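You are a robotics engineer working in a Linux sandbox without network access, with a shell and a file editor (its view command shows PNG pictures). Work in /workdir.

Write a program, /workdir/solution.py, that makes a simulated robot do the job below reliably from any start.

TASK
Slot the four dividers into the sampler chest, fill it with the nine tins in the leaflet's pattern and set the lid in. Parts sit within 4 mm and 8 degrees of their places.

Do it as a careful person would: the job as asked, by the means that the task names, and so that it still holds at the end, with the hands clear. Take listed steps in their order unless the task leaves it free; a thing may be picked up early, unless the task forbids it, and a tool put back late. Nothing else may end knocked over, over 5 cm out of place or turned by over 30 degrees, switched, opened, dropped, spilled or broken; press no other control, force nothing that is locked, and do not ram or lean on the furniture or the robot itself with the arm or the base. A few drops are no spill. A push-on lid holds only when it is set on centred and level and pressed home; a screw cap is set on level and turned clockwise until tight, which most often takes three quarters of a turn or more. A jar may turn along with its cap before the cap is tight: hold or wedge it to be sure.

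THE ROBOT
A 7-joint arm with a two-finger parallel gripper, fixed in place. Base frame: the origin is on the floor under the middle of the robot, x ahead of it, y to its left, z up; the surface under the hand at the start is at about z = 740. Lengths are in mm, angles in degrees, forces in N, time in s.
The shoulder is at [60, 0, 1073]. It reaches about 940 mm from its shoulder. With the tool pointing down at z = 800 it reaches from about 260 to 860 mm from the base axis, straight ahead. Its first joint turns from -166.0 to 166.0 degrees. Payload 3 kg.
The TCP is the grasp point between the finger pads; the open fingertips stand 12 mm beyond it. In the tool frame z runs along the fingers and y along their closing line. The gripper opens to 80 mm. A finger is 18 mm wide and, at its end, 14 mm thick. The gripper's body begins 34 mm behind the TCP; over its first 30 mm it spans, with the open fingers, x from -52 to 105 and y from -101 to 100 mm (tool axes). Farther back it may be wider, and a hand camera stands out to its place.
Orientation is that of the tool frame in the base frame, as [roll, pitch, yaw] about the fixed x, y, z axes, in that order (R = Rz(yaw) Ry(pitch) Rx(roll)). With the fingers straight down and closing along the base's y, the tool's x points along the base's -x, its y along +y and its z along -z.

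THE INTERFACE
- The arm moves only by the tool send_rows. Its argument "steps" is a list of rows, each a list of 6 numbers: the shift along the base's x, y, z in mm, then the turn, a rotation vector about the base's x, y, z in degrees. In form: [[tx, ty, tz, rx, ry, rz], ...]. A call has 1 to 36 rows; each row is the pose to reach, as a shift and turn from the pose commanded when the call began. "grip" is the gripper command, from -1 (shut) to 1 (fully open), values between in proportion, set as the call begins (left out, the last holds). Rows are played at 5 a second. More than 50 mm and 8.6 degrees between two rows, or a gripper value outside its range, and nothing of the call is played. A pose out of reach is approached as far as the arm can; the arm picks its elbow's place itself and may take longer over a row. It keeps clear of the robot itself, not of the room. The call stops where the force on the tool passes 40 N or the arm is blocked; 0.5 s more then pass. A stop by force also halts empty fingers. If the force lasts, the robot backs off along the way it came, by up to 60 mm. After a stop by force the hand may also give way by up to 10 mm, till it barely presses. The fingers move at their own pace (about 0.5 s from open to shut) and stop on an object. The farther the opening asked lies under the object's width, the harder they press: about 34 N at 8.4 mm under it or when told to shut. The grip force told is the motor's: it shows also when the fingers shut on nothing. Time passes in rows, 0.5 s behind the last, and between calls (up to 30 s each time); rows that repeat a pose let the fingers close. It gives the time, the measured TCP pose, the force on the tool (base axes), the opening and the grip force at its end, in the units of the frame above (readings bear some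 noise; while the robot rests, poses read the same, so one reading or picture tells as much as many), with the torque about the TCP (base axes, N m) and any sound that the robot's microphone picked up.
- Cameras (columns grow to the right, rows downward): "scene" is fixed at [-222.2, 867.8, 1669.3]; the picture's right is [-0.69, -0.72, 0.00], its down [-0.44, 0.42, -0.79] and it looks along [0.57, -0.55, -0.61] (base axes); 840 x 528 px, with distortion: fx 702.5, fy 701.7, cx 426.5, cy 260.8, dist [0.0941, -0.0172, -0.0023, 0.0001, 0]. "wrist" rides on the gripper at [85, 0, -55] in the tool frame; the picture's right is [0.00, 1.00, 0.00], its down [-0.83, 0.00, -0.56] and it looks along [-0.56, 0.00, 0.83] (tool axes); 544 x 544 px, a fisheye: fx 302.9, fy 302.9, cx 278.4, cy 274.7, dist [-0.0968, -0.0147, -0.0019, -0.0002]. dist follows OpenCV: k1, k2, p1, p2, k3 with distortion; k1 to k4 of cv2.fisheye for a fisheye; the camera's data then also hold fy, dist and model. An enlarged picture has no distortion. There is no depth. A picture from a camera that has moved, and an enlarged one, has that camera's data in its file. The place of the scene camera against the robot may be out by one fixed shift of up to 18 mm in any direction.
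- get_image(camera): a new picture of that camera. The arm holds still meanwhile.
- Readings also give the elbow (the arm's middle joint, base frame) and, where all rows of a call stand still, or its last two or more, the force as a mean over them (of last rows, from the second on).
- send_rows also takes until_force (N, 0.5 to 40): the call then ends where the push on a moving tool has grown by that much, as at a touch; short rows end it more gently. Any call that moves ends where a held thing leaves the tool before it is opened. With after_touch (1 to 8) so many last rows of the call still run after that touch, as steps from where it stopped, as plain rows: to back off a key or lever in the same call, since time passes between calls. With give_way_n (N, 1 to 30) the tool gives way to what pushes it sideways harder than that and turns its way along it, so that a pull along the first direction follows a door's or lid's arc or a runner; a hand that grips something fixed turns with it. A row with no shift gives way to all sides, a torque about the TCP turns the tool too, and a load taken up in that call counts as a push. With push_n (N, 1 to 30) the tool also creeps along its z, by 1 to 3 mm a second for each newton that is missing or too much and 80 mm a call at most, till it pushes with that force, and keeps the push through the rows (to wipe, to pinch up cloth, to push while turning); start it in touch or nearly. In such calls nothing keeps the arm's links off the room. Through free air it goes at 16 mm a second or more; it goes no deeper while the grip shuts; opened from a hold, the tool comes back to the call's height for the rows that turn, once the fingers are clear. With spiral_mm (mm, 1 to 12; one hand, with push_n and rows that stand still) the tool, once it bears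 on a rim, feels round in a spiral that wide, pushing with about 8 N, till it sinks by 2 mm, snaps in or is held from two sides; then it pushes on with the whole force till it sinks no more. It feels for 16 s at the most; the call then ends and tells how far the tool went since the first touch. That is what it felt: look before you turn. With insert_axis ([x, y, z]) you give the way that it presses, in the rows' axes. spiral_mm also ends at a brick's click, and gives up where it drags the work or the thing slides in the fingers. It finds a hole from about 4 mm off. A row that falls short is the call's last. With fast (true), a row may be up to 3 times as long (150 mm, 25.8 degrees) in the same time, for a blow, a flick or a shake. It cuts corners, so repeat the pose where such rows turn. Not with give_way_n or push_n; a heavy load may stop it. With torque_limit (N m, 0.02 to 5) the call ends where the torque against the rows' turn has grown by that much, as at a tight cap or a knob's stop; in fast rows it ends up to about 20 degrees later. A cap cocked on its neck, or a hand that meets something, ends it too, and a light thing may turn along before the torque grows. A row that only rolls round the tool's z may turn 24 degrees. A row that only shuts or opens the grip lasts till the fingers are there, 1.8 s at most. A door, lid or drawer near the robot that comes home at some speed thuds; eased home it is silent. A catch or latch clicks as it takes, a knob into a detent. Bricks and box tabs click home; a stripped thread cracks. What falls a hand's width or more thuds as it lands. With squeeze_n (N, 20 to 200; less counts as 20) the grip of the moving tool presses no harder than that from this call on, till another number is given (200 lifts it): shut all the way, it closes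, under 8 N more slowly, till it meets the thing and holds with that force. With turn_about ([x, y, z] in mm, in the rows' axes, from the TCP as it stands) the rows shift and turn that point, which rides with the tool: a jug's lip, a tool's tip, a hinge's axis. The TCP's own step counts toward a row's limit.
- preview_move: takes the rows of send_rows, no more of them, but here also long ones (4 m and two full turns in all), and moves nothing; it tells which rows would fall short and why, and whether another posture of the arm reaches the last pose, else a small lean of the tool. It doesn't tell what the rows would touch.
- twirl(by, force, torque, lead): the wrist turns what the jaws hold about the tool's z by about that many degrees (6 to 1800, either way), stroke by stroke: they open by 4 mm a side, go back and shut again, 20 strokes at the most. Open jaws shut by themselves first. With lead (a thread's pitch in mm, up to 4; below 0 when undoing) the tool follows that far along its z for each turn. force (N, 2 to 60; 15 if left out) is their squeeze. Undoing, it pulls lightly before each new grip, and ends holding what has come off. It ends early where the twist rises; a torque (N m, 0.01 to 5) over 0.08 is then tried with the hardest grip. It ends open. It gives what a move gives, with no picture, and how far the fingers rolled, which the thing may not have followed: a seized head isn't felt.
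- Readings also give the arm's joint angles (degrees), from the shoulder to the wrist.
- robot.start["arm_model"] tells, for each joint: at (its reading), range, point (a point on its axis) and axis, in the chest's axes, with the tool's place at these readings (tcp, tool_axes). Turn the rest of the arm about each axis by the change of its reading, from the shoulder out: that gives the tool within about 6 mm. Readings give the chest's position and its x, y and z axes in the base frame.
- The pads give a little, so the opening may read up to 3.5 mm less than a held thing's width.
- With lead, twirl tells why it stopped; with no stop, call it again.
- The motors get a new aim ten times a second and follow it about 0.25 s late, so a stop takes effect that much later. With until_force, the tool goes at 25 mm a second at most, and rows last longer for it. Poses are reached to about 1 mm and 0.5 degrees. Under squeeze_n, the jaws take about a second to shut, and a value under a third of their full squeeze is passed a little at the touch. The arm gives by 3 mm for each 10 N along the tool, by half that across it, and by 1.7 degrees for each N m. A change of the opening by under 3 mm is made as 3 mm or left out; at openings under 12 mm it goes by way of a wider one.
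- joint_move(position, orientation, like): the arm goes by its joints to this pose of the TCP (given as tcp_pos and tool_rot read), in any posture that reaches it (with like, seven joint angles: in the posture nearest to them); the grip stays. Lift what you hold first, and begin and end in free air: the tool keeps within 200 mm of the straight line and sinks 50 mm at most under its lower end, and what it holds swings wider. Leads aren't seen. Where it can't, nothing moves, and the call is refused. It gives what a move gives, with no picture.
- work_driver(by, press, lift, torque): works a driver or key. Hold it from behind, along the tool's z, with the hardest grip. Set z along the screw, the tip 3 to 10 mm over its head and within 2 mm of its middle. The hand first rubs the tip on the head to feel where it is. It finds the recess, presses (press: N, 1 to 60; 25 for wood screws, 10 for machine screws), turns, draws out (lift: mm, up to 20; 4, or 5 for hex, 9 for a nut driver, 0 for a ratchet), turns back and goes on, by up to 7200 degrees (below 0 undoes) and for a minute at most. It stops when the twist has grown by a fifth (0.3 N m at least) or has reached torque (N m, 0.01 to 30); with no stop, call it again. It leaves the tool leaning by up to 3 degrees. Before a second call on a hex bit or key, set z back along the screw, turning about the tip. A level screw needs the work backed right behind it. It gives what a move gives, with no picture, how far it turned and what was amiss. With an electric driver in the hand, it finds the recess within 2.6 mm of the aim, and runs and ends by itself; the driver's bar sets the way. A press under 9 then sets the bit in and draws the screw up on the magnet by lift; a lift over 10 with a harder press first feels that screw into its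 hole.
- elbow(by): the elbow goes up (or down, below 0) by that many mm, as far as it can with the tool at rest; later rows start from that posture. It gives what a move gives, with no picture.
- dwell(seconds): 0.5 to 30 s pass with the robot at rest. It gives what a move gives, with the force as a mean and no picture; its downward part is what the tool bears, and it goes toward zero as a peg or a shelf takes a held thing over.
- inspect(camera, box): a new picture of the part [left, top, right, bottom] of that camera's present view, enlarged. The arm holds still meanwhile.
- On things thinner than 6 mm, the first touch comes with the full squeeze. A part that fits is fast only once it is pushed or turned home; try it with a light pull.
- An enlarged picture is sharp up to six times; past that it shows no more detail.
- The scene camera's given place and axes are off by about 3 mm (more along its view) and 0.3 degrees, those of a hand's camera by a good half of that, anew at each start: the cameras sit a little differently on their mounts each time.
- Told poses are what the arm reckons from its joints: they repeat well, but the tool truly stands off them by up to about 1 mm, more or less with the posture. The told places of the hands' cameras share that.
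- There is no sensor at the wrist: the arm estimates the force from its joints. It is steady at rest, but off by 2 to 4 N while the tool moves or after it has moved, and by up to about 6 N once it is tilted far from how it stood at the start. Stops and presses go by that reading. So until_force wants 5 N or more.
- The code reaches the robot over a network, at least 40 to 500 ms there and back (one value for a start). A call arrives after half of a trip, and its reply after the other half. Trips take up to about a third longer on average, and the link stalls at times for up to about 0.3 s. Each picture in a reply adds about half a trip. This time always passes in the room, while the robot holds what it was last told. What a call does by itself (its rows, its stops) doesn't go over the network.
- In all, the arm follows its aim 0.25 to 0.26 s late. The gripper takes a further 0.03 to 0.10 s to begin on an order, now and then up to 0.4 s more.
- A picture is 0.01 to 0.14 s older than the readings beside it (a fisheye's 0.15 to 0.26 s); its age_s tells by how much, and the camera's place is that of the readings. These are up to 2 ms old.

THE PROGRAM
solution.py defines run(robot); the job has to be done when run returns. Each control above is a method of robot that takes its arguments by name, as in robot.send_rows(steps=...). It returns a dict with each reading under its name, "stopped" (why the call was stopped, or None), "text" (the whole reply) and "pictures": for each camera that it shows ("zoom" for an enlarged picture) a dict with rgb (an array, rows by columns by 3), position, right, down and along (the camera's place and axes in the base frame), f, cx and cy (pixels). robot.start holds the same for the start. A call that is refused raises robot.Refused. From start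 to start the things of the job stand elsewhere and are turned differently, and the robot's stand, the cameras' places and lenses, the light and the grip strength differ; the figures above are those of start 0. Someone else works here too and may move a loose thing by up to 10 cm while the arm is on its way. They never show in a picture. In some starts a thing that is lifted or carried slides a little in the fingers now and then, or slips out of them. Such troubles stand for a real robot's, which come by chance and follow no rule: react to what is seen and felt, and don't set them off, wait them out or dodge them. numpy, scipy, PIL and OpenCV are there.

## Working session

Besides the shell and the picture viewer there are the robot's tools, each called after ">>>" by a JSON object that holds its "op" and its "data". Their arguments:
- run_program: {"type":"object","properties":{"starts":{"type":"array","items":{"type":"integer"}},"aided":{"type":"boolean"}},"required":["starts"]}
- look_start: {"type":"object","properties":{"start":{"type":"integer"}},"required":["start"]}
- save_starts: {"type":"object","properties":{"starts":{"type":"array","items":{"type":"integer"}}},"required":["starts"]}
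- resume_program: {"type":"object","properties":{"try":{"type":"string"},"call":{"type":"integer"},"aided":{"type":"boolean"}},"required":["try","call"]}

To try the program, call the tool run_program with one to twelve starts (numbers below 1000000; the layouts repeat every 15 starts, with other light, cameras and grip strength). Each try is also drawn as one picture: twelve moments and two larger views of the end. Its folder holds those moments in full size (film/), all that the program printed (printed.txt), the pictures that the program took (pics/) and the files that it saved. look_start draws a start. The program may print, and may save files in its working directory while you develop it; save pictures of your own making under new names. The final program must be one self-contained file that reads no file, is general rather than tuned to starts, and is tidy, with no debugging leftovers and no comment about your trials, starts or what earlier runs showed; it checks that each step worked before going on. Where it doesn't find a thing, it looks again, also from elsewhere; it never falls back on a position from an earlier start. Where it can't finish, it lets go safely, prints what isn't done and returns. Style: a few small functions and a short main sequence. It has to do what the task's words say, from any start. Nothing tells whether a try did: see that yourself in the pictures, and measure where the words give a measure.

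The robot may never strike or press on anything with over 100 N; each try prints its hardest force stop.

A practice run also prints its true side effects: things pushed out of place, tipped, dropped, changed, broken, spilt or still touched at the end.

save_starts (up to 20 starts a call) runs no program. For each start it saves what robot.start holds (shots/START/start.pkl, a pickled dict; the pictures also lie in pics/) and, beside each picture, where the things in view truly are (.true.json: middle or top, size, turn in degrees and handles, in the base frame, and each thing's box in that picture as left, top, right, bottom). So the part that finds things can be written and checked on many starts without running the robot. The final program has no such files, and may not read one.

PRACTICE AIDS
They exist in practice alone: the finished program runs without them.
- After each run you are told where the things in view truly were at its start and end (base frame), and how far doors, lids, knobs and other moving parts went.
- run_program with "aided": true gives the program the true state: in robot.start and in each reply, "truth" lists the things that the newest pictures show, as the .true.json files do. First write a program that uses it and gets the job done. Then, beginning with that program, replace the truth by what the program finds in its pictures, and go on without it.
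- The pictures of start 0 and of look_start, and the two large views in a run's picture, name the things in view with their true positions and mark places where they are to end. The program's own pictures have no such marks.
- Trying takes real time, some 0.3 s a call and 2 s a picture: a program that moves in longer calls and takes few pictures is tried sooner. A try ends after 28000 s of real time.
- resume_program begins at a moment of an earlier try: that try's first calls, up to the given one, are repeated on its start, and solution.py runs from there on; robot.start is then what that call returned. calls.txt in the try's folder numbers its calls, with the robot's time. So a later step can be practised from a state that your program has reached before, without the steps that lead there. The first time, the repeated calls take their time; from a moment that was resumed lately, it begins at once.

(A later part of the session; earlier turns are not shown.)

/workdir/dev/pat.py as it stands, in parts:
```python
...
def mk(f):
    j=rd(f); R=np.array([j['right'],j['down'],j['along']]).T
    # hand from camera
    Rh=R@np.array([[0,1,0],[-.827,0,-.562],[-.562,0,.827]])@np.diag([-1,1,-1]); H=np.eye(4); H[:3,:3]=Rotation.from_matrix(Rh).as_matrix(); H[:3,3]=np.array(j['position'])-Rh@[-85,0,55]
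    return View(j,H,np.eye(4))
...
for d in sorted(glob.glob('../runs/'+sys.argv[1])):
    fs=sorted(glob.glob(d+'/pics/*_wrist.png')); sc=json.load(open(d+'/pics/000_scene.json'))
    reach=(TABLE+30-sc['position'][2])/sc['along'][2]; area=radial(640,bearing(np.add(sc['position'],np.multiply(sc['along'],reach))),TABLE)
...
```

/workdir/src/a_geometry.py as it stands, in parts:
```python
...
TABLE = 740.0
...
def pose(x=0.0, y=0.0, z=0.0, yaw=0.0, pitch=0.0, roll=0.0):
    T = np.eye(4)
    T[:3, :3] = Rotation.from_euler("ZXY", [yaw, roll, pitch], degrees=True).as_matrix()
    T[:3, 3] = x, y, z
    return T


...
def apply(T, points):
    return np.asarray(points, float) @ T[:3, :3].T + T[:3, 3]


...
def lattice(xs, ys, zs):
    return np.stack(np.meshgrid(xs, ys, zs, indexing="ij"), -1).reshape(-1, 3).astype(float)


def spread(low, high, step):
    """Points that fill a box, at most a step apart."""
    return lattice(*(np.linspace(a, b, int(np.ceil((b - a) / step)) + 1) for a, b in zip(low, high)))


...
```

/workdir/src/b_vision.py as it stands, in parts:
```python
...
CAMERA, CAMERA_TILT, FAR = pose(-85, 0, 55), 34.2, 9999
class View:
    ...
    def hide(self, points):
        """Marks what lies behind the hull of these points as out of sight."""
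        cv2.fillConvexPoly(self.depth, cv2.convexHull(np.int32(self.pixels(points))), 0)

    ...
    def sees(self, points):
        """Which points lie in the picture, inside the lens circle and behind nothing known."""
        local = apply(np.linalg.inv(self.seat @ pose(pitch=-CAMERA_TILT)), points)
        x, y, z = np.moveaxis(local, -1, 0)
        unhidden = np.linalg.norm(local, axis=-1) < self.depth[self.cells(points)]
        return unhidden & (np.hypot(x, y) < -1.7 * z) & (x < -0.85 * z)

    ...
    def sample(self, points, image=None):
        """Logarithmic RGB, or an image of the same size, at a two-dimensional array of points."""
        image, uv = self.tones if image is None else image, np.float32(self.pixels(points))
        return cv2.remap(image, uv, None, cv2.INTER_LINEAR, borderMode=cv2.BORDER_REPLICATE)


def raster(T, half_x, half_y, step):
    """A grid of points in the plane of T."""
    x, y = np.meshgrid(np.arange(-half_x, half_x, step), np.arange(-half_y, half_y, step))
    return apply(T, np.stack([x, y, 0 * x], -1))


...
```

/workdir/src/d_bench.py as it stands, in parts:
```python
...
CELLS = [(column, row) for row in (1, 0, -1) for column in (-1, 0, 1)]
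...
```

>>> {"op": "run_program", "data": {"starts": [1005,1006,1007,1008,1009,1010,1011,1012,1013,1014,1015,1016]}}

```text
start 1005: the program ran to its end; ended at 554 s after 312 calls; force stops 0; side effects: none; picture: runs/024_start1005/film.png
truly, at the start (base frame, mm): sampler chest middle [590.0, 199.0, 776.0], turned -82.0 degrees; long divider middle [538.0, 430.0, 774.0], turned -92.0 degrees; short divider middle [458.0, 433.0, 774.0], turned -92.0 degrees; long divider middle [578.0, 429.0, 774.0], turned -92.0 degrees; short divider middle [498.0, 432.0, 774.0], turned -92.0 degrees; sampler tin middle [768.0, 95.0, 769.0], turned -6.0 degrees; sampler tin middle [451.0, -35.0, 769.0], turned 129.0 degrees; sampler tin middle [575.0, -282.0, 769.0], turned -25.0 degrees; sampler tin middle [581.0, -113.0, 769.0], turned -23.0 degrees; sampler tin middle [657.0, -43.0, 769.0], turned -166.0 degrees; sampler tin middle [552.0, -199.0, 769.0], turned -74.0 degrees; sampler tin middle [688.0, -269.0, 769.0], turned -114.0 degrees; sampler tin middle [565.0, 37.0, 769.0], turned -142.0 degrees; sampler tin middle [749.0, -122.0, 769.0], turned -150.0 degrees; chest lid middle [725.0, 471.0, 755.0], turned -47.0 degrees
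truly, at the end (base frame, mm): sampler chest middle [592.0, 199.0, 776.0], turned -83.0 degrees; long divider middle [569.0, 196.0, 771.0], turned -83.0 degrees; short divider middle [596.0, 172.0, 771.0], turned -173.0 degrees; long divider middle [616.0, 202.0, 771.0], turned -83.0 degrees; short divider middle [588.0, 227.0, 771.0], turned -173.0 degrees; sampler tin middle [554.0, 138.0, 774.0], turned -82.0 degrees; sampler tin middle [599.0, 143.0, 774.0], turned 97.0 degrees; sampler tin middle [538.0, 250.0, 774.0], turned 97.0 degrees; sampler tin middle [639.0, 206.0, 774.0], turned -83.0 degrees; sampler tin middle [594.0, 199.0, 774.0], turned -83.0 degrees; sampler tin middle [584.0, 256.0, 774.0], turned 97.0 degrees; sampler tin middle [646.0, 150.0, 774.0], turned -82.0 degrees; sampler tin middle [547.0, 195.0, 774.0], turned -83.0 degrees; sampler tin middle [632.0, 262.0, 774.0], turned -83.0 degrees; chest lid middle [593.0, 200.0, 820.0], turned 97.0 degrees; divider stand middle [525.0, 431.0, 751.0], turned -93.0 degrees
short divider: it left the fingers
green tin: the fingers shut to 0.0 mm
The chest is assembled.

start 1006: the program ran to its end; ended at 668 s after 312 calls; force stops 0; side effects: none; picture: runs/024_start1006/film.png
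truly, at the start (base frame, mm): sampler chest middle [535.0, 615.0, 776.0], turned -149.0 degrees; long divider middle [204.0, 700.0, 774.0], turned -35.0 degrees; short divider middle [158.0, 634.0, 774.0], turned -35.0 degrees; long divider middle [227.0, 733.0, 774.0], turned -35.0 degrees; short divider middle [181.0, 667.0, 774.0], turned -35.0 degrees; sampler tin middle [708.0, 370.0, 769.0], turned -23.0 degrees; sampler tin middle [628.0, 315.0, 769.0], turned -134.0 degrees; sampler tin middle [605.0, 435.0, 769.0], turned 95.0 degrees; sampler tin middle [661.0, 479.0, 769.0], turned 131.0 degrees; sampler tin middle [484.0, 299.0, 769.0], turned 20.0 degrees; sampler tin middle [757.0, 497.0, 769.0], turned -52.0 degrees; sampler tin middle [411.0, 403.0, 769.0], turned -139.0 degrees; sampler tin middle [566.0, 230.0, 769.0], turned 174.0 degrees; sampler tin middle [363.0, 530.0, 769.0], turned 20.0 degrees; chest lid middle [380.0, 803.0, 755.0], turned 179.0 degrees
truly, at the end (base frame, mm): sampler chest middle [535.0, 617.0, 776.0], turned -149.0 degrees; long divider middle [547.0, 597.0, 771.0], turned -149.0 degrees; short divider middle [559.0, 632.0, 771.0], turned -59.0 degrees; long divider middle [523.0, 637.0, 771.0], turned -149.0 degrees; short divider middle [510.0, 603.0, 771.0], turned -59.0 degrees; sampler tin middle [608.0, 608.0, 774.0], turned 31.0 degrees; sampler tin middle [512.0, 658.0, 774.0], turned 31.0 degrees; sampler tin middle [509.0, 549.0, 774.0], turned 31.0 degrees; sampler tin middle [585.0, 647.0, 774.0], turned 31.0 degrees; sampler tin middle [535.0, 618.0, 774.0], turned 32.0 degrees; sampler tin middle [560.0, 579.0, 774.0], turned 31.0 degrees; sampler tin middle [561.0, 687.0, 774.0], turned 31.0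 degrees; sampler tin middle [487.0, 588.0, 774.0], turned -149.0 degrees; sampler tin middle [463.0, 629.0, 774.0], turned 31.0 degrees; chest lid middle [535.0, 617.0, 820.0], turned -149.0 degrees; leaflet middle [702.0, 816.0, 873.0], turned -45.0 degrees
red tin: it is not where it stood
red tin: it left the fingers
The chest is assembled.

start 1007: the program ran to its end; ended at 525 s after 284 calls; force stops 0; side effects: none; picture: runs/024_start1007/film.png
truly, at the start (base frame, mm): sampler chest middle [408.0, 613.0, 776.0], turned -171.0 degrees; long divider middle [81.0, 659.0, 774.0], turned -43.0 degrees; short divider middle [27.0, 600.0, 774.0], turned -43.0 degrees; long divider middle [108.0, 688.0, 774.0], turned -43.0 degrees; short divider middle [54.0, 630.0, 774.0], turned -43.0 degrees; sampler tin middle [453.0, 274.0, 769.0], turned 6.0 degrees; sampler tin middle [266.0, 474.0, 769.0], turned -119.0 degrees; sampler tin middle [455.0, 412.0, 769.0], turned 171.0 degrees; sampler tin middle [672.0, 217.0, 769.0], turned 176.0 degrees; sampler tin middle [360.0, 255.0, 769.0], turned -116.0 degrees; sampler tin middle [550.0, 164.0, 769.0], turned -176.0 degrees; sampler tin middle [582.0, 317.0, 769.0], turned -61.0 degrees; sampler tin middle [567.0, 467.0, 769.0], turned -40.0 degrees; sampler tin middle [316.0, 356.0, 769.0], turned -139.0 degrees; chest lid middle [262.0, 826.0, 755.0], turned 132.0 degrees
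truly, at the end (base frame, mm): sampler chest middle [409.0, 614.0, 776.0], turned -171.0 degrees; long divider middle [413.0, 591.0, 771.0], turned -171.0 degrees; short divider middle [436.0, 619.0, 771.0], turned -81.0 degrees; long divider middle [405.0, 637.0, 771.0], turned -171.0 degrees; short divider middle [381.0, 610.0, 771.0], turned -81.0 degrees; sampler tin middle [347.0, 652.0, 774.0], turned 9.0 degrees; sampler tin middle [464.0, 624.0, 774.0], turned -171.0 degrees; sampler tin middle [362.0, 559.0, 774.0], turned -170.0 degrees; sampler tin middle [353.0, 607.0, 774.0], turned -171.0 degrees; sampler tin middle [473.0, 578.0, 774.0], turned -171.0 degrees; sampler tin middle [401.0, 660.0, 774.0], turned -171.0 degrees; sampler tin middle [456.0, 668.0, 774.0], turned 9.0 degrees; sampler tin middle [417.0, 569.0, 774.0], turned -171.0 degrees; sampler tin middle [409.0, 614.0, 774.0], turned -170.0 degrees; chest lid middle [410.0, 614.0, 820.0], turned 9.0 degrees; leaflet middle [584.0, 801.0, 873.0], turned -46.0 degrees
red tin: it is not where it stood
The chest is assembled.

start 1008: the program ran to its end; ended at 679 s after 346 calls; force stops 0; side effects: none; picture: runs/024_start1008/film.png
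truly, at the start (base frame, mm): sampler chest middle [417.0, 471.0, 776.0], turned -45.0 degrees; long divider middle [146.0, 612.0, 774.0], turned -16.0 degrees; short divider middle [124.0, 535.0, 774.0], turned -16.0 degrees; long divider middle [157.0, 650.0, 774.0], turned -16.0 degrees; short divider middle [135.0, 573.0, 774.0], turned -16.0 degrees; sampler tin middle [792.0, 350.0, 769.0], turned 69.0 degrees; sampler tin middle [644.0, 466.0, 769.0], turned 137.0 degrees; sampler tin middle [537.0, 280.0, 769.0], turned -41.0 degrees; sampler tin middle [687.0, 275.0, 769.0], turned 81.0 degrees; sampler tin middle [485.0, 329.0, 769.0], turned 34.0 degrees; sampler tin middle [488.0, 144.0, 769.0], turned 95.0 degrees; sampler tin middle [550.0, 384.0, 769.0], turned -94.0 degrees; sampler tin middle [267.0, 453.0, 769.0], turned 130.0 degrees; sampler tin middle [523.0, 563.0, 769.0], turned -107.0 degrees; chest lid middle [293.0, 742.0, 755.0], turned 141.0 degrees; divider stand middle [141.0, 593.0, 751.0], turned -16.0 degrees
truly, at the end (base frame, mm): sampler chest middle [427.0, 469.0, 776.0], turned -44.0 degrees; long divider middle [410.0, 453.0, 771.0], turned -44.0 degrees; short divider middle [447.0, 449.0, 771.0], turned -134.0 degrees; long divider middle [443.0, 486.0, 771.0], turned -44.0 degrees; short divider middle [406.0, 489.0, 771.0], turned -134.0 degrees; sampler tin middle [435.0, 398.0, 774.0], turned -44.0 degrees; sampler tin middle [460.0, 502.0, 774.0], turned 135.0 degrees; sampler tin middle [500.0, 465.0, 774.0], turned 136.0 degrees; sampler tin middle [469.0, 429.0, 774.0], turned -43.0 degrees; sampler tin middle [425.0, 470.0, 774.0], turned 135.0 degrees; sampler tin middle [387.0, 508.0, 774.0], turned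 135.0 degrees; sampler tin middle [354.0, 475.0, 774.0], turned -44.0 degrees; sampler tin middle [395.0, 436.0, 774.0], turned 136.0 degrees; sampler tin middle [420.0, 542.0, 774.0], turned -44.0 degrees; chest lid middle [426.0, 469.0, 820.0], turned 136.0 degrees; leaflet middle [669.0, 709.0, 873.0], turned -47.0 degrees
red tin: it left the fingers
red tin: it does not sit at its height
lid: it left the fingers
The chest is assembled.

start 1009: the program ran to its end; ended at 511 s after 289 calls; force stops 0; side effects: none; picture: runs/024_start1009/film.png
truly, at the start (base frame, mm): sampler chest middle [391.0, 502.0, 776.0], turned -40.0 degrees; long divider middle [96.0, 661.0, 774.0], turned -36.0 degrees; short divider middle [48.0, 596.0, 774.0], turned -36.0 degrees; long divider middle [119.0, 693.0, 774.0], turned -36.0 degrees; short divider middle [72.0, 628.0, 774.0], turned -36.0 degrees; sampler tin middle [587.0, 470.0, 769.0], turned 171.0 degrees; sampler tin middle [332.0, 363.0, 769.0], turned 117.0 degrees; sampler tin middle [744.0, 328.0, 769.0], turned 120.0 degrees; sampler tin middle [535.0, 404.0, 769.0], turned 166.0 degrees; sampler tin middle [657.0, 419.0, 769.0], turned -180.0 degrees; sampler tin middle [515.0, 210.0, 769.0], turned -16.0 degrees; sampler tin middle [230.0, 453.0, 769.0], turned 29.0 degrees; sampler tin middle [687.0, 163.0, 769.0], turned 19.0 degrees; sampler tin middle [482.0, 665.0, 769.0], turned -107.0 degrees; chest lid middle [272.0, 755.0, 755.0], turned 82.0 degrees; divider stand middle [84.0, 644.0, 751.0], turned -36.0 degrees
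truly, at the end (base frame, mm): sampler chest middle [391.0, 503.0, 776.0], turned -40.0 degrees; long divider middle [377.0, 485.0, 771.0], turned -40.0 degrees; short divider middle [413.0, 485.0, 771.0], turned -130.0 degrees; long divider middle [406.0, 522.0, 771.0], turned -40.0 degrees; short divider middle [370.0, 521.0, 771.0], turned -130.0 degrees; sampler tin middle [392.0, 503.0, 774.0], turned 139.0 degrees; sampler tin middle [362.0, 467.0, 774.0], turned 140.0 degrees; sampler tin middle [465.0, 503.0, 774.0], turned -41.0 degrees; sampler tin middle [435.0, 468.0, 774.0], turned 140.0 degrees; sampler tin middle [378.0, 575.0, 774.0], turned 140.0 degrees; sampler tin middle [423.0, 539.0, 774.0], turned -39.0 degrees; sampler tin middle [316.0, 504.0, 774.0], turned 141.0 degrees; sampler tin middle [348.0, 539.0, 774.0], turned 140.0 degrees; sampler tin middle [405.0, 431.0, 774.0], turned -40.0 degrees; chest lid middle [392.0, 503.0, 820.0], turned -40.0 degrees; leaflet middle [599.0, 781.0, 873.0], turned -44.0 degrees
green tin: the fingers shut to 0.0 mm
The chest is assembled.

start 1010: the program ran to its end; ended at 539 s after 312 calls; force stops 0; side effects: none; picture: runs/024_start1010/film.png
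truly, at the start (base frame, mm): sampler chest middle [507.0, 407.0, 776.0], turned -154.0 degrees; long divider middle [175.0, 533.0, 774.0], turned -33.0 degrees; short divider middle [132.0, 466.0, 774.0], turned -33.0 degrees; long divider middle [197.0, 566.0, 774.0], turned -33.0 degrees; short divider middle [153.0, 499.0, 774.0], turned -33.0 degrees; sampler tin middle [628.0, 169.0, 769.0], turned 69.0 degrees; sampler tin middle [547.0, 207.0, 769.0], turned -55.0 degrees; sampler tin middle [779.0, 64.0, 769.0], turned 158.0 degrees; sampler tin middle [572.0, 30.0, 769.0], turned -145.0 degrees; sampler tin middle [793.0, 261.0, 769.0], turned -146.0 degrees; sampler tin middle [487.0, 80.0, 769.0], turned -47.0 degrees; sampler tin middle [326.0, 267.0, 769.0], turned -100.0 degrees; sampler tin middle [445.0, 234.0, 769.0], turned 3.0 degrees; sampler tin middle [655.0, 273.0, 769.0], turned 118.0 degrees; chest lid middle [401.0, 701.0, 755.0], turned 9.0 degrees; divider stand middle [164.0, 516.0, 751.0], turned -33.0 degrees
truly, at the end (base frame, mm): sampler chest middle [508.0, 408.0, 776.0], turned -154.0 degrees; long divider middle [518.0, 387.0, 771.0], turned -154.0 degrees; short divider middle [533.0, 421.0, 771.0], turned -64.0 degrees; long divider middle [497.0, 429.0, 771.0], turned -154.0 degrees; short divider middle [482.0, 395.0, 771.0], turned -64.0 degrees; sampler tin middle [508.0, 407.0, 774.0], turned 26.0 degrees; sampler tin middle [458.0, 383.0, 774.0], turned -154.0 degrees; sampler tin middle [539.0, 475.0, 774.0], turned -154.0 degrees; sampler tin middle [486.0, 448.0, 774.0], turned 26.0 degrees; sampler tin middle [579.0, 392.0, 774.0], turned -154.0 degrees; sampler tin middle [559.0, 433.0, 774.0], turned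 26.0 degrees; sampler tin middle [478.0, 341.0, 774.0], turned -154.0 degrees; sampler tin middle [529.0, 367.0, 774.0], turned 26.0 degrees; sampler tin middle [437.0, 424.0, 774.0], turned 26.0 degrees; chest lid middle [507.0, 408.0, 820.0], turned 26.0 degrees; leaflet middle [747.0, 573.0, 873.0], turned -46.0 degrees
red tin: it left the fingers
green tin: the fingers shut to 0.0 mm
The chest is assembled.

start 1011: the program ran to its end; ended at 533 s after 265 calls; force stops 0; side effects: none; picture: runs/024_start1011/film.png
truly, at the start (base frame, mm): sampler chest middle [601.0, -383.0, 776.0], turned 123.0 degrees; long divider middle [737.0, -133.0, 774.0], turned -106.0 degrees; short divider middle [661.0, -110.0, 774.0], turned -106.0 degrees; long divider middle [776.0, -144.0, 774.0], turned -106.0 degrees; short divider middle [699.0, -122.0, 774.0], turned -106.0 degrees; sampler tin middle [474.0, -243.0, 769.0], turned -163.0 degrees; sampler tin middle [577.0, -181.0, 769.0], turned -117.0 degrees; sampler tin middle [402.0, -318.0, 769.0], turned -36.0 degrees; sampler tin middle [218.0, -546.0, 769.0], turned 96.0 degrees; sampler tin middle [605.0, -680.0, 769.0], turned 156.0 degrees; sampler tin middle [321.0, -470.0, 769.0], turned 16.0 degrees; sampler tin middle [410.0, -426.0, 769.0], turned -135.0 degrees; sampler tin middle [299.0, -582.0, 769.0], turned -165.0 degrees; sampler tin middle [448.0, -643.0, 769.0], turned -42.0 degrees; chest lid middle [856.0, -280.0, 755.0], turned -44.0 degrees
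truly, at the end (base frame, mm): sampler chest middle [602.0, -382.0, 776.0], turned 123.0 degrees; long divider middle [582.0, -395.0, 771.0], turned 123.0 degrees; short divider middle [618.0, -406.0, 771.0], turned -147.0 degrees; long divider middle [622.0, -370.0, 771.0], turned 123.0 degrees; short divider middle [587.0, -359.0, 771.0], turned -147.0 degrees; sampler tin middle [603.0, -383.0, 774.0], turned -57.0 degrees; sampler tin middle [564.0, -408.0, 774.0], turned 123.0 degrees; sampler tin middle [672.0, -405.0, 774.0], turned -57.0 degrees; sampler tin middle [573.0, -335.0, 774.0], turned 123.0 degrees; sampler tin middle [594.0, -457.0, 774.0], turned 122.0 degrees; sampler tin middle [634.0, -430.0, 774.0], turned -57.0 degrees; sampler tin middle [532.0, -360.0, 774.0], turned 123.0 degrees; sampler tin middle [642.0, -357.0, 774.0], turned -57.0 degrees; sampler tin middle [611.0, -310.0, 774.0], turned -57.0 degrees; chest lid middle [602.0, -383.0, 820.0], turned 123.0 degrees; divider stand middle [718.0, -127.0, 751.0], turned -106.0 degrees
The chest is assembled.

start 1012: the program ran to its end; ended at 450 s after 265 calls; force stops 0; side effects: none; picture: runs/024_start1012/film.png
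truly, at the start (base frame, mm): sampler chest middle [408.0, 465.0, 776.0], turned -42.0 degrees; long divider middle [200.0, 609.0, 774.0], turned -18.0 degrees; short divider middle [175.0, 533.0, 774.0], turned -18.0 degrees; long divider middle [212.0, 647.0, 774.0], turned -18.0 degrees; short divider middle [187.0, 571.0, 774.0], turned -18.0 degrees; sampler tin middle [551.0, 157.0, 769.0], turned -79.0 degrees; sampler tin middle [432.0, 273.0, 769.0], turned 93.0 degrees; sampler tin middle [652.0, 358.0, 769.0], turned 79.0 degrees; sampler tin middle [285.0, 390.0, 769.0], turned -90.0 degrees; sampler tin middle [607.0, 74.0, 769.0], turned 31.0 degrees; sampler tin middle [575.0, 415.0, 769.0], turned -57.0 degrees; sampler tin middle [637.0, 479.0, 769.0], turned -86.0 degrees; sampler tin middle [668.0, 217.0, 769.0], turned -57.0 degrees; sampler tin middle [537.0, 594.0, 769.0], turned 11.0 degrees; chest lid middle [366.0, 725.0, 755.0], turned -46.0 degrees; divider stand middle [194.0, 590.0, 751.0], turned -18.0 degrees
truly, at the end (base frame, mm): sampler chest middle [408.0, 466.0, 776.0], turned -42.0 degrees; long divider middle [393.0, 449.0, 771.0], turned -42.0 degrees; short divider middle [430.0, 447.0, 771.0], turned -132.0 degrees; long divider middle [424.0, 484.0, 771.0], turned -42.0 degrees; short divider middle [387.0, 485.0, 771.0], turned -132.0 degrees; sampler tin middle [396.0, 539.0, 774.0], turned -42.0 degrees; sampler tin middle [365.0, 504.0, 774.0], turned 138.0 degrees; sampler tin middle [482.0, 463.0, 774.0], turned 138.0 degrees; sampler tin middle [451.0, 428.0, 774.0], turned -42.0 degrees; sampler tin middle [408.0, 466.0, 774.0], turned 138.0 degrees; sampler tin middle [377.0, 432.0, 774.0], turned -42.0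 degrees; sampler tin middle [335.0, 469.0, 774.0], turned 137.0 degrees; sampler tin middle [439.0, 501.0, 774.0], turned -42.0 degrees; sampler tin middle [419.0, 395.0, 774.0], turned 138.0 degrees; chest lid middle [409.0, 466.0, 820.0], turned 138.0 degrees; divider stand middle [193.0, 589.0, 751.0], turned -18.0 degrees
The chest is assembled.

start 1013: the program ran to its end; ended at 542 s after 289 calls; force stops 0; side effects: none; picture: runs/024_start1013/film.png
truly, at the start (base frame, mm): sampler chest middle [476.0, 570.0, 776.0], turned 177.0 degrees; long divider middle [151.0, 689.0, 774.0], turned -35.0 degrees; short divider middle [105.0, 623.0, 774.0], turned -35.0 degrees; long divider middle [174.0, 721.0, 774.0], turned -35.0 degrees; short divider middle [128.0, 656.0, 774.0], turned -35.0 degrees; sampler tin middle [282.0, 498.0, 769.0], turned 173.0 degrees; sampler tin middle [625.0, 413.0, 769.0], turned 137.0 degrees; sampler tin middle [531.0, 336.0, 769.0], turned 113.0 degrees; sampler tin middle [608.0, 283.0, 769.0], turned 129.0 degrees; sampler tin middle [676.0, 340.0, 769.0], turned 13.0 degrees; sampler tin middle [721.0, 417.0, 769.0], turned -85.0 degrees; sampler tin middle [602.0, 162.0, 769.0], turned 9.0 degrees; sampler tin middle [831.0, 310.0, 769.0], turned 168.0 degrees; sampler tin middle [431.0, 324.0, 769.0], turned 164.0 degrees; chest lid middle [307.0, 833.0, 755.0], turned 72.0 degrees
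truly, at the end (base frame, mm): sampler chest middle [475.0, 571.0, 776.0], turned 177.0 degrees; long divider middle [473.0, 547.0, 771.0], turned 177.0 degrees; short divider middle [503.0, 569.0, 771.0], turned -93.0 degrees; long divider middle [476.0, 594.0, 771.0], turned 177.0 degrees; short divider middle [446.0, 572.0, 771.0], turned -93.0 degrees; sampler tin middle [422.0, 620.0, 774.0], turned 176.0 degrees; sampler tin middle [418.0, 574.0, 774.0], turned -3.0 degrees; sampler tin middle [414.0, 529.0, 774.0], turned 177.0 degrees; sampler tin middle [476.0, 616.0, 774.0], turned 176.0 degrees; sampler tin middle [528.0, 522.0, 774.0], turned -3.0 degrees; sampler tin middle [531.0, 568.0, 774.0], turned -4.0 degrees; sampler tin middle [535.0, 614.0, 774.0], turned -3.0 degrees; sampler tin middle [471.0, 524.0, 774.0], turned -3.0 degrees; sampler tin middle [474.0, 572.0, 774.0], turned 177.0 degrees; chest lid middle [475.0, 571.0, 820.0], turned -4.0 degrees; leaflet middle [691.0, 745.0, 873.0], turned -47.0 degrees
lid: the fingers shut to 0.0 mm
The chest is assembled.

start 1014: the program ran to its end; ended at 512 s after 265 calls; force stops 0; side effects: none; picture: runs/024_start1014/film.png
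truly, at the start (base frame, mm): sampler chest middle [322.0, 634.0, 776.0], turned 143.0 degrees; long divider middle [86.0, 568.0, 774.0], turned -47.0 degrees; short divider middle [28.0, 513.0, 774.0], turned -47.0 degrees; long divider middle [115.0, 596.0, 774.0], turned -47.0 degrees; short divider middle [57.0, 541.0, 774.0], turned -47.0 degrees; sampler tin middle [220.0, 513.0, 769.0], turned 30.0 degrees; sampler tin middle [444.0, 370.0, 769.0], turned -133.0 degrees; sampler tin middle [409.0, 482.0, 769.0], turned -103.0 degrees; sampler tin middle [598.0, 367.0, 769.0], turned 26.0 degrees; sampler tin middle [712.0, 283.0, 769.0], turned -129.0 degrees; sampler tin middle [526.0, 553.0, 769.0], turned -17.0 degrees; sampler tin middle [350.0, 378.0, 769.0], turned -57.0 degrees; sampler tin middle [599.0, 218.0, 769.0], turned 96.0 degrees; sampler tin middle [458.0, 199.0, 769.0], turned -112.0 degrees; chest lid middle [147.0, 839.0, 755.0], turned 37.0 degrees
truly, at the end (base frame, mm): sampler chest middle [323.0, 635.0, 776.0], turned 142.0 degrees; long divider middle [308.0, 617.0, 771.0], turned -38.0 degrees; short divider middle [345.0, 618.0, 771.0], turned -128.0 degrees; long divider middle [337.0, 653.0, 771.0], turned -38.0 degrees; short divider middle [300.0, 652.0, 771.0], turned -128.0 degrees; sampler tin middle [340.0, 564.0, 774.0], turned -38.0 degrees; sampler tin middle [369.0, 602.0, 774.0], turned -38.0 degrees; sampler tin middle [250.0, 633.0, 774.0], turned -38.0 degrees; sampler tin middle [279.0, 670.0, 774.0], turned 142.0 degrees; sampler tin middle [324.0, 636.0, 774.0], turned -37.0 degrees; sampler tin middle [295.0, 599.0, 774.0], turned -38.0 degrees; sampler tin middle [396.0, 637.0, 774.0], turned -37.0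 degrees; sampler tin middle [351.0, 671.0, 774.0], turned 142.0 degrees; sampler tin middle [306.0, 706.0, 774.0], turned -37.0 degrees; chest lid middle [323.0, 636.0, 820.0], turned 142.0 degrees; leaflet middle [584.0, 698.0, 873.0], turned -46.0 degrees
The chest is assembled.

start 1015: the program ran to its end; ended at 637 s after 331 calls; force stops 0; side effects: none; picture: runs/024_start1015/film.png
truly, at the start (base frame, mm): sampler chest middle [459.0, 534.0, 776.0], turned -132.0 degrees; long divider middle [168.0, 657.0, 774.0], turned -15.0 degrees; short divider middle [148.0, 580.0, 774.0], turned -15.0 degrees; long divider middle [178.0, 696.0, 774.0], turned -15.0 degrees; short divider middle [158.0, 618.0, 774.0], turned -15.0 degrees; sampler tin middle [599.0, 620.0, 769.0], turned -154.0 degrees; sampler tin middle [716.0, 367.0, 769.0], turned -87.0 degrees; sampler tin middle [781.0, 264.0, 769.0], turned 2.0 degrees; sampler tin middle [498.0, 277.0, 769.0], turned 87.0 degrees; sampler tin middle [357.0, 373.0, 769.0], turned 117.0 degrees; sampler tin middle [577.0, 214.0, 769.0], turned 134.0 degrees; sampler tin middle [611.0, 486.0, 769.0], turned 113.0 degrees; sampler tin middle [676.0, 138.0, 769.0], turned 152.0 degrees; sampler tin middle [428.0, 343.0, 769.0], turned -136.0 degrees; chest lid middle [360.0, 759.0, 755.0], turned -165.0 degrees; divider stand middle [163.0, 638.0, 751.0], turned -15.0 degrees
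truly, at the end (base frame, mm): sampler chest middle [459.0, 535.0, 776.0], turned -132.0 degrees; long divider middle [476.0, 520.0, 771.0], turned -132.0 degrees; short divider middle [478.0, 557.0, 771.0], turned -42.0 degrees; long divider middle [442.0, 551.0, 771.0], turned -132.0 degrees; short divider middle [440.0, 515.0, 771.0], turned -42.0 degrees; sampler tin middle [534.0, 547.0, 774.0], turned 47.0 degrees; sampler tin middle [426.0, 567.0, 774.0], turned 48.0 degrees; sampler tin middle [462.0, 608.0, 774.0], turned 49.0 degrees; sampler tin middle [497.0, 577.0, 774.0], turned 49.0 degrees; sampler tin middle [387.0, 524.0, 774.0], turned -132.0 degrees; sampler tin middle [495.0, 505.0, 774.0], turned -131.0 degrees; sampler tin middle [457.0, 462.0, 774.0], turned 48.0 degrees; sampler tin middle [422.0, 494.0, 774.0], turned -132.0 degrees; sampler tin middle [460.0, 535.0, 774.0], turned -132.0 degrees; chest lid middle [459.0, 535.0, 820.0], turned 48.0 degrees; leaflet middle [692.0, 763.0, 873.0], turned -45.0 degrees
red tin: it left the fingers
red tin: it left the fingers
red tin: it left the fingers
The chest is assembled.

start 1016: the program ran to its end; ended at 610 s after 289 calls; force stops 0; side effects: none; picture: runs/024_start1016/film.png
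truly, at the start (base frame, mm): sampler chest middle [372.0, 593.0, 776.0], turned -145.0 degrees; long divider middle [131.0, 713.0, 774.0], turned -44.0 degrees; short divider middle [76.0, 655.0, 774.0], turned -44.0 degrees; long divider middle [158.0, 742.0, 774.0], turned -44.0 degrees; short divider middle [103.0, 684.0, 774.0], turned -44.0 degrees; sampler tin middle [560.0, 611.0, 769.0], turned -45.0 degrees; sampler tin middle [335.0, 395.0, 769.0], turned -105.0 degrees; sampler tin middle [408.0, 312.0, 769.0], turned -5.0 degrees; sampler tin middle [692.0, 279.0, 769.0], turned 49.0 degrees; sampler tin middle [805.0, 274.0, 769.0], turned -143.0 degrees; sampler tin middle [460.0, 382.0, 769.0], turned 17.0 degrees; sampler tin middle [682.0, 422.0, 769.0], turned -29.0 degrees; sampler tin middle [511.0, 268.0, 769.0], turned 152.0 degrees; sampler tin middle [512.0, 510.0, 769.0], turned 180.0 degrees; chest lid middle [278.0, 794.0, 755.0], turned -51.0 degrees
truly, at the end (base frame, mm): sampler chest middle [371.0, 594.0, 776.0], turned -145.0 degrees; long divider middle [384.0, 575.0, 771.0], turned -145.0 degrees; short divider middle [394.0, 610.0, 771.0], turned -55.0 degrees; long divider middle [358.0, 613.0, 771.0], turned -145.0 degrees; short divider middle [348.0, 577.0, 771.0], turned -55.0 degrees; sampler tin middle [444.0, 589.0, 774.0], turned 35.0 degrees; sampler tin middle [325.0, 561.0, 774.0], turned -145.0 degrees; sampler tin middle [352.0, 523.0, 774.0], turned 35.0 degrees; sampler tin middle [345.0, 632.0, 774.0], turned -144.0 degrees; sampler tin middle [373.0, 593.0, 774.0], turned 35.0 degrees; sampler tin middle [418.0, 627.0, 774.0], turned 35.0 degrees; sampler tin middle [392.0, 664.0, 774.0], turned 35.0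 degrees; sampler tin middle [399.0, 556.0, 774.0], turned -144.0 degrees; sampler tin middle [298.0, 600.0, 774.0], turned -145.0 degrees; chest lid middle [372.0, 594.0, 820.0], turned -145.0 degrees; leaflet middle [530.0, 839.0, 873.0], turned -44.0 degrees
lid: it left the fingers
The chest is assembled.
```

```bash
cd /workdir/dev; cat > meas.py <<'EOF'
import numpy as np,sys
# per start: chest, 4 dividers (long, short, long, short), 9 tins, lid; each x y yaw
for line in open(sys.argv[1]):
    name,rest=line.split(':'); P=np.array([list(map(float,p.split())) for p in rest.split(',')]); assert len(P)==15
    c=P[0]; a=np.radians(c[2]); R=np.array([[np.cos(a),-np.sin(a)],[np.sin(a),np.cos(a)]]); L=(P[1:,:2]-c[:2])@R
    seats={'l':[(0,23.25),(0,-23.25)],'s':[(28.25,0),(-28.25,0)],'t':[(i*56.5,j*46.5) for i in(-1,0,1) for j in(-1,0,1)],'c':[(0,0)]}
    d=[];y=[];used=set()
    for k,l,yaw in zip('lsls'+'t'*9+'c',L,P[1:,2]):
        e=np.linalg.norm(np.array(seats[k])-l,axis=1); d.append(e.min()); used.add((k,e.argmin())); y.append(abs((yaw-c[2]-(90 if k=='s' else 0)+90)%180-90))
    print(name,'places filled',len(used),'worst mm: dividers %.1f tins %.1f lid %.1f'%(max(d[:4]),max(d[4:13]),d[13]),'worst deg',max(y))
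EOF
cat > /tmp/e24.txt <<'EOF'
1005: 592 199 -83, 569 196 -83, 596 172 -173, 616 202 -83, 588 227 -173, 554 138 -82, 599 143 97, 538 250 97, 639 206 -83, 594 199 -83, 584 256 97, 646 150 -82, 547 195 -83, 632 262 -83, 593 200 97
1006: 535 617 -149, 547 597 -149, 559 632 -59, 523 637 -149, 510 603 -59, 608 608 31, 512 658 31, 509 549 31, 585 647 31, 535 618 32, 560 579 31, 561 687 31, 487 588 -149, 463 629 31, 535 617 -149
1007: 409 614 -171, 413 591 -171, 436 619 -81, 405 637 -171, 381 610 -81, 347 652 9, 464 624 -171, 362 559 -170, 353 607 -171, 473 578 -171, 401 660 -171, 456 668 9, 417 569 -171, 409 614 -170, 410 614 9
1008: 427 469 -44, 410 453 -44, 447 449 -134, 443 486 -44, 406 489 -134, 435 398 -44, 460 502 135, 500 465 136, 469 429 -43, 425 470 135, 387 508 135, 354 475 -44, 395 436 136, 420 542 -44, 426 469 136
1009: 391 503 -40, 377 485 -40, 413 485 -130, 406 522 -40, 370 521 -130, 392 503 139, 362 467 140, 465 503 -41, 435 468 140, 378 575 140, 423 539 -39, 316 504 141, 348 539 140, 405 431 -40, 392 503 -40
1010: 508 408 -154, 518 387 -154, 533 421 -64, 497 429 -154, 482 395 -64, 508 407 26, 458 383 -154, 539 475 -154, 486 448 26, 579 392 -154, 559 433 26, 478 341 -154, 529 367 26, 437 424 26, 507 408 26
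1011: 602 -382 123, 582 -395 123, 618 -406 -147, 622 -370 123, 587 -359 -147, 603 -383 -57, 564 -408 123, 672 -405 -57, 573 -335 123, 594 -457 122, 634 -430 -57, 532 -360 123, 642 -357 -57, 611 -310 -57, 602 -383 123
1012: 408 466 -42, 393 449 -42, 430 447 -132, 424 484 -42, 387 485 -132, 396 539 -42, 365 504 138, 482 463 138, 451 428 -42, 408 466 138, 377 432 -42, 335 469 137, 439 501 -42, 419 395 138, 409 466 138
1013: 475 571 177, 473 547 177, 503 569 -93, 476 594 177, 446 572 -93, 422 620 176, 418 574 -3, 414 529 177, 476 616 176, 528 522 -3, 531 568 -4, 535 614 -3, 471 524 -3, 474 572 177, 475 571 -4
1014: 323 635 142, 308 617 -38, 345 618 -128, 337 653 -38, 300 652 -128, 340 564 -38, 369 602 -38, 250 633 -38, 279 670 142, 324 636 -37, 295 599 -38, 396 637 -37, 351 671 142, 306 706 -37, 323 636 142
1015: 459 535 -132, 476 520 -132, 478 557 -42, 442 551 -132, 440 515 -42, 534 547 47, 426 567 48, 462 608 49, 497 577 49, 387 524 -132, 495 505 -131, 457 462 48, 422 494 -132, 460 535 -132, 459 535 48
1016: 371 594 -145, 384 575 -145, 394 610 -55, 358 613 -145, 348 577 -55, 444 589 35, 325 561 -145, 352 523 35, 345 632 -144, 373 593 35, 418 627 35, 392 664 35, 399 556 -144, 298 600 -145, 372 594 -145
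EOF
python3 meas.py /tmp/e24.txt; python3 pat.py '024_*'; cp /tmp/a.png /tmp/pat.png; head -c 600 ../runs/024_start1013/calls.txt; ls ../runs/024_start1013/film
```

```text
1005 places filled 14 worst mm: dividers 1.2 tins 2.0 lid 1.4 worst deg 1.0
1006 places filled 14 worst mm: dividers 1.0 tins 2.1 lid 0.0 worst deg 1.0
1007 places filled 14 worst mm: dividers 1.1 tins 1.8 lid 1.0 worst deg 1.0
1008 places filled 14 worst mm: dividers 1.1 tins 2.2 lid 1.0 worst deg 1.0
1009 places filled 14 worst mm: dividers 1.2 tins 2.1 lid 1.0 worst deg 1.0
1010 places filled 14 worst mm: dividers 0.9 tins 2.4 lid 1.0 worst deg 0.0
1011 places filled 14 worst mm: dividers 0.8 tins 2.3 lid 1.0 worst deg 1.0
1012 places filled 14 worst mm: dividers 1.0 tins 1.4 lid 1.0 worst deg 1.0
1013 places filled 14 worst mm: dividers 1.1 tins 2.6 lid 0.0 worst deg 1.0
1014 places filled 14 worst mm: dividers 0.8 tins 2.3 lid 1.0 worst deg 1.0
1015 places filled 14 worst mm: dividers 1.0 tins 2.9 lid 0.0 worst deg 1.0
1016 places filled 14 worst mm: dividers 0.8 tins 2.2 lid 1.0 worst deg 1.0
1 1.8 s send_rows
2 1.9 s get_image
3 4.4 s send_rows
4 4.5 s get_image
5 7.0 s send_rows
6 7.2 s get_image
7 9.5 s send_rows
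8 9.6 s get_image
9 17.7 s send_rows
10 17.9 s get_image
11 21.2 s send_rows
12 21.4 s get_image
13 25.0 s send_rows
14 25.1 s get_image
15 28.6 s send_rows
16 28.7 s get_image
17 32.3 s send_rows
18 32.4 s get_image
19 34.3 s send_rows
20 37.1 s send_rows
21 38.3 s send_rows
22 40.1 s send_rows
23 45.1 s send_rows
24 45.3 s get_image
25 46.6 s send_rows
26 47.4 s send_rows
27 53.5 s send_rows
28 54.3 s send_rows
29 55.3 s send_rows
30 56.5 s send_rows
31 57.6 s send_ro00_0s.png
01_32s.png
02_63s.png
03_89s.png
04_118s.png
05_150s.png
06_188s.png
07_232s.png
08_287s.png
09_357s.png
10_448s.png
11_542s.png
```

View /tmp/pat.png

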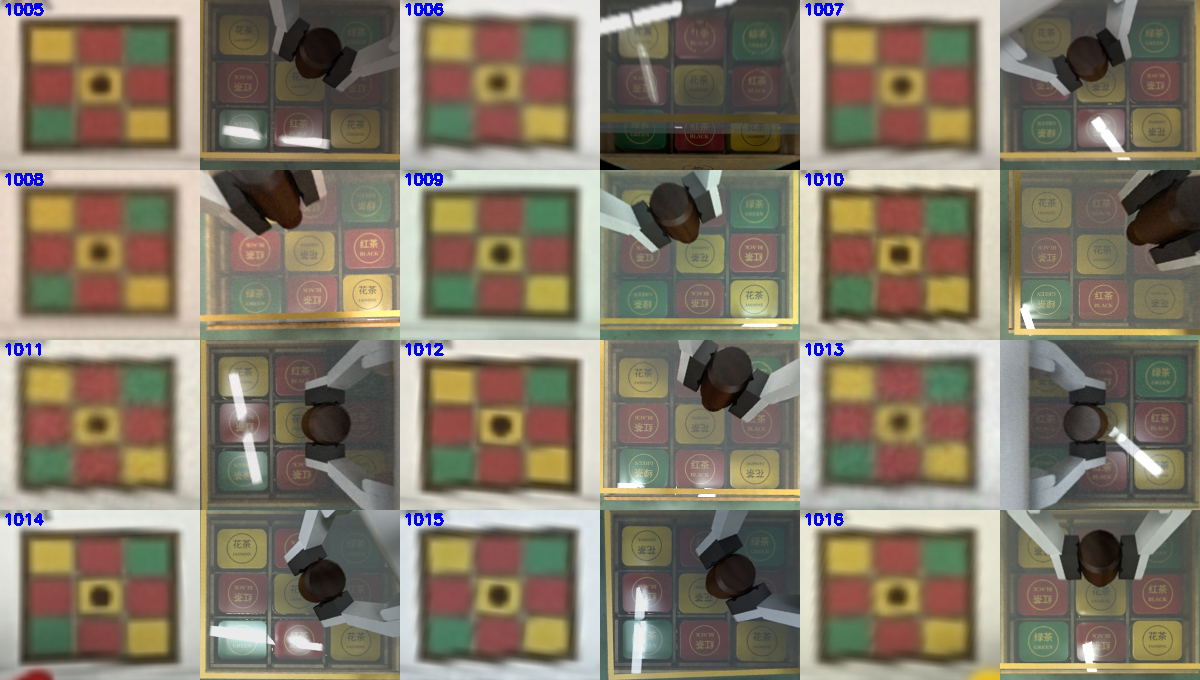

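```bash
cd /workdir/dev; cat > pat2.py <<'EOF'
"""pat2.py glob ends.txt: each cell from the latest picture that shows it freely"""
exec(open('pat.py').read().split('ims=[]')[0])
ends={l.split(':')[0]:list(map(float,l.split(':')[1].split(',')[0].split())) for l in open(sys.argv[2])}
ims=[]
for d in sorted(glob.glob('../runs/'+sys.argv[1])):
    n=d.split('start')[-1]; x,y,yaw=ends[n]; chest=pose(x,y,TABLE,yaw); chest=chest if chest[:2,1]@[x-60,y]>0 else chest@pose(yaw=180)
    vs=[mk(f) for f in sorted(glob.glob(d+'/pics/*_wrist.png'))[-14:]][::-1]; tiles=[]
    for k,v in enumerate(vs):
        H=v.seat@np.linalg.inv(CAMERA); over=np.linalg.norm(H[:2,3]-chest[:2,3])<110
        v.hide(apply(H,spread((-16,-30,-20),(16,30,5),50) if k==0 else spread((-28,-40,-55),(28,40,5),50) if over else spread((-10,-56,-12),(10,56,5),50))); v.hide(apply(H,spread((-11,-55,5),(11,55,34),50)))
    for c,r in CELLS:
        P=chest@pose(c*56.5,r*46.5,63); pts=apply(P,lattice((-15,0,15),(-12,0,12),[0]))
        v=max(vs,key=lambda v:v.sees(pts).sum()>=8); t=v.sample(raster(P,28,23,.66),v.lens['rgb'])[::-1]
        tiles.append(cv2.resize(np.clip(t*(225/np.percentile(t,97)),0,255).astype(np.uint8),(84,70)))
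    im=np.pad(np.vstack([np.hstack(tiles[k:k+3]) for k in (0,3,6)]),((16,4),(4,4),(0,0))); cv2.putText(im,n,(3,13),0,.5,(255,255,255)); ims.append(im)
while len(ims)%4: ims.append(0*ims[0])
cv2.imwrite('/tmp/pat.png',np.vstack([np.hstack(ims[k:k+4]) for k in range(0,len(ims),4)])[...,::-1])
EOF
python3 pat2.py '024_*' /tmp/e24.txt; python3 - <<'EOF'
import cv2,glob,numpy as np
def tile(f,n):
    im=cv2.imread(f); im=cv2.resize(np.clip(im*(235/np.percentile(im,99.5)),0,255).astype(np.uint8),(240,240),interpolation=cv2.INTER_AREA); cv2.putText(im,n+' '+f.split('/')[-1][:8],(3,14),0,.45,(0,255,255)); return im
a=sorted(f for f in glob.glob('../runs/024_start1013/pics/*.png') if 'scene' not in f); print([f.split('/')[-1][:5] for f in a[-22:]])
b=sorted(f for f in glob.glob('../runs/024_start1008/pics/*.png') if 'scene' not in f); print([f.split('/')[-1][:5] for f in b])
EOF
```

```text
['219_z', '230_z', '236_w', '238_z', '249_z', '256_w', '258_z', '268_z', '275_w', '277_z', '288_z', '297_w', '299_w', '301_w', '303_w', '305_z', '307_z', '309_z', '312_z', '314_z', '320_w', '322_w']
['000_w', '002_w', '005_w', '007_w', '010_w', '013_w', '015_w', '018_w', '020_w', '023_w', '030_w', '045_w', '053_w', '067_w', '075_w', '089_w', '097_w', '110_z', '117_w', '119_z', '131_z', '138_w', '140_z', '151_z', '158_w', '161_z', '172_z', '179_w', '181_z', '192_z', '199_w', '201_z', '212_z', '220_w', '223_w', '225_w', '227_w', '229_z', '231_z', '234_z', '236_z', '244_w', '246_z', '260_w', '262_w', '264_w', '266_w', '269_z', '271_z', '273_z', '275_z', '282_w', '284_z', '294_z', '301_w', '303_z', '314_z', '320_w', '322_z', '333_z', '339_w', '341_z', '352_w', '359_w', '361_w', '364_w', '366_w', '368_z', '370_z', '372_z', '374_z', '376_w', '383_w', '385_w']
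```

View /tmp/pat.png

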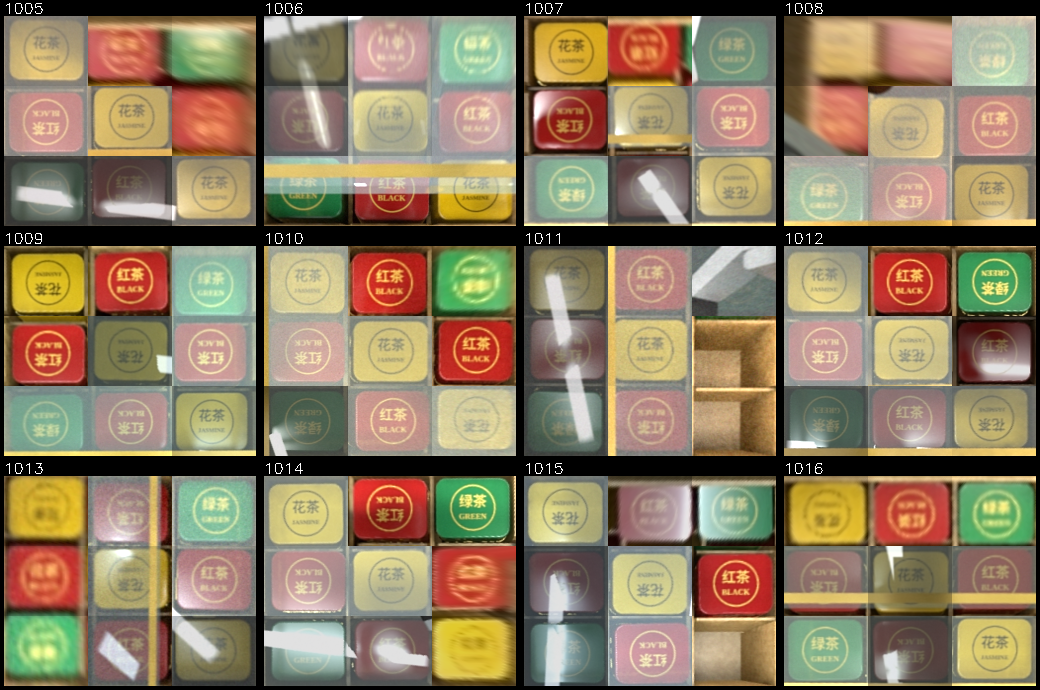

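```bash
cd /workdir/dev; python3 - <<'EOF'
import cv2,glob,numpy as np
def tile(run,p):
    f=glob.glob(f'../runs/024_start{run}/pics/{p}*.png')[0]
    im=cv2.imread(f); im=cv2.resize(np.clip(im*(235/np.percentile(im,99.5)),0,255).astype(np.uint8),(260,260),interpolation=cv2.INTER_AREA); cv2.putText(im,f'{run} {p}',(3,14),0,.45,(0,255,255)); return im
r1=np.hstack([tile(1013,p) for p in ('288_z','297_w','301_w','314_z')])
r2=np.hstack([tile(1008,p) for p in ('229_z','246_z','269_z','368_z')])
f=cv2.imread('../runs/024_start1011/film.png'); r3=cv2.resize(f[600:1000,640:1280],(640,400))
s=cv2.imread(sorted(glob.glob('../runs/024_start1011/film/*'))[-1]); print(s.shape)
r3=np.hstack([np.clip(r3*1.4,0,255).astype(np.uint8),cv2.resize(s[100:400,270:570],(400,400))])
cv2.imwrite('/tmp/a.png',np.vstack([r1,r2,r3]))
EOF
```

```text
(400, 640, 3)
```

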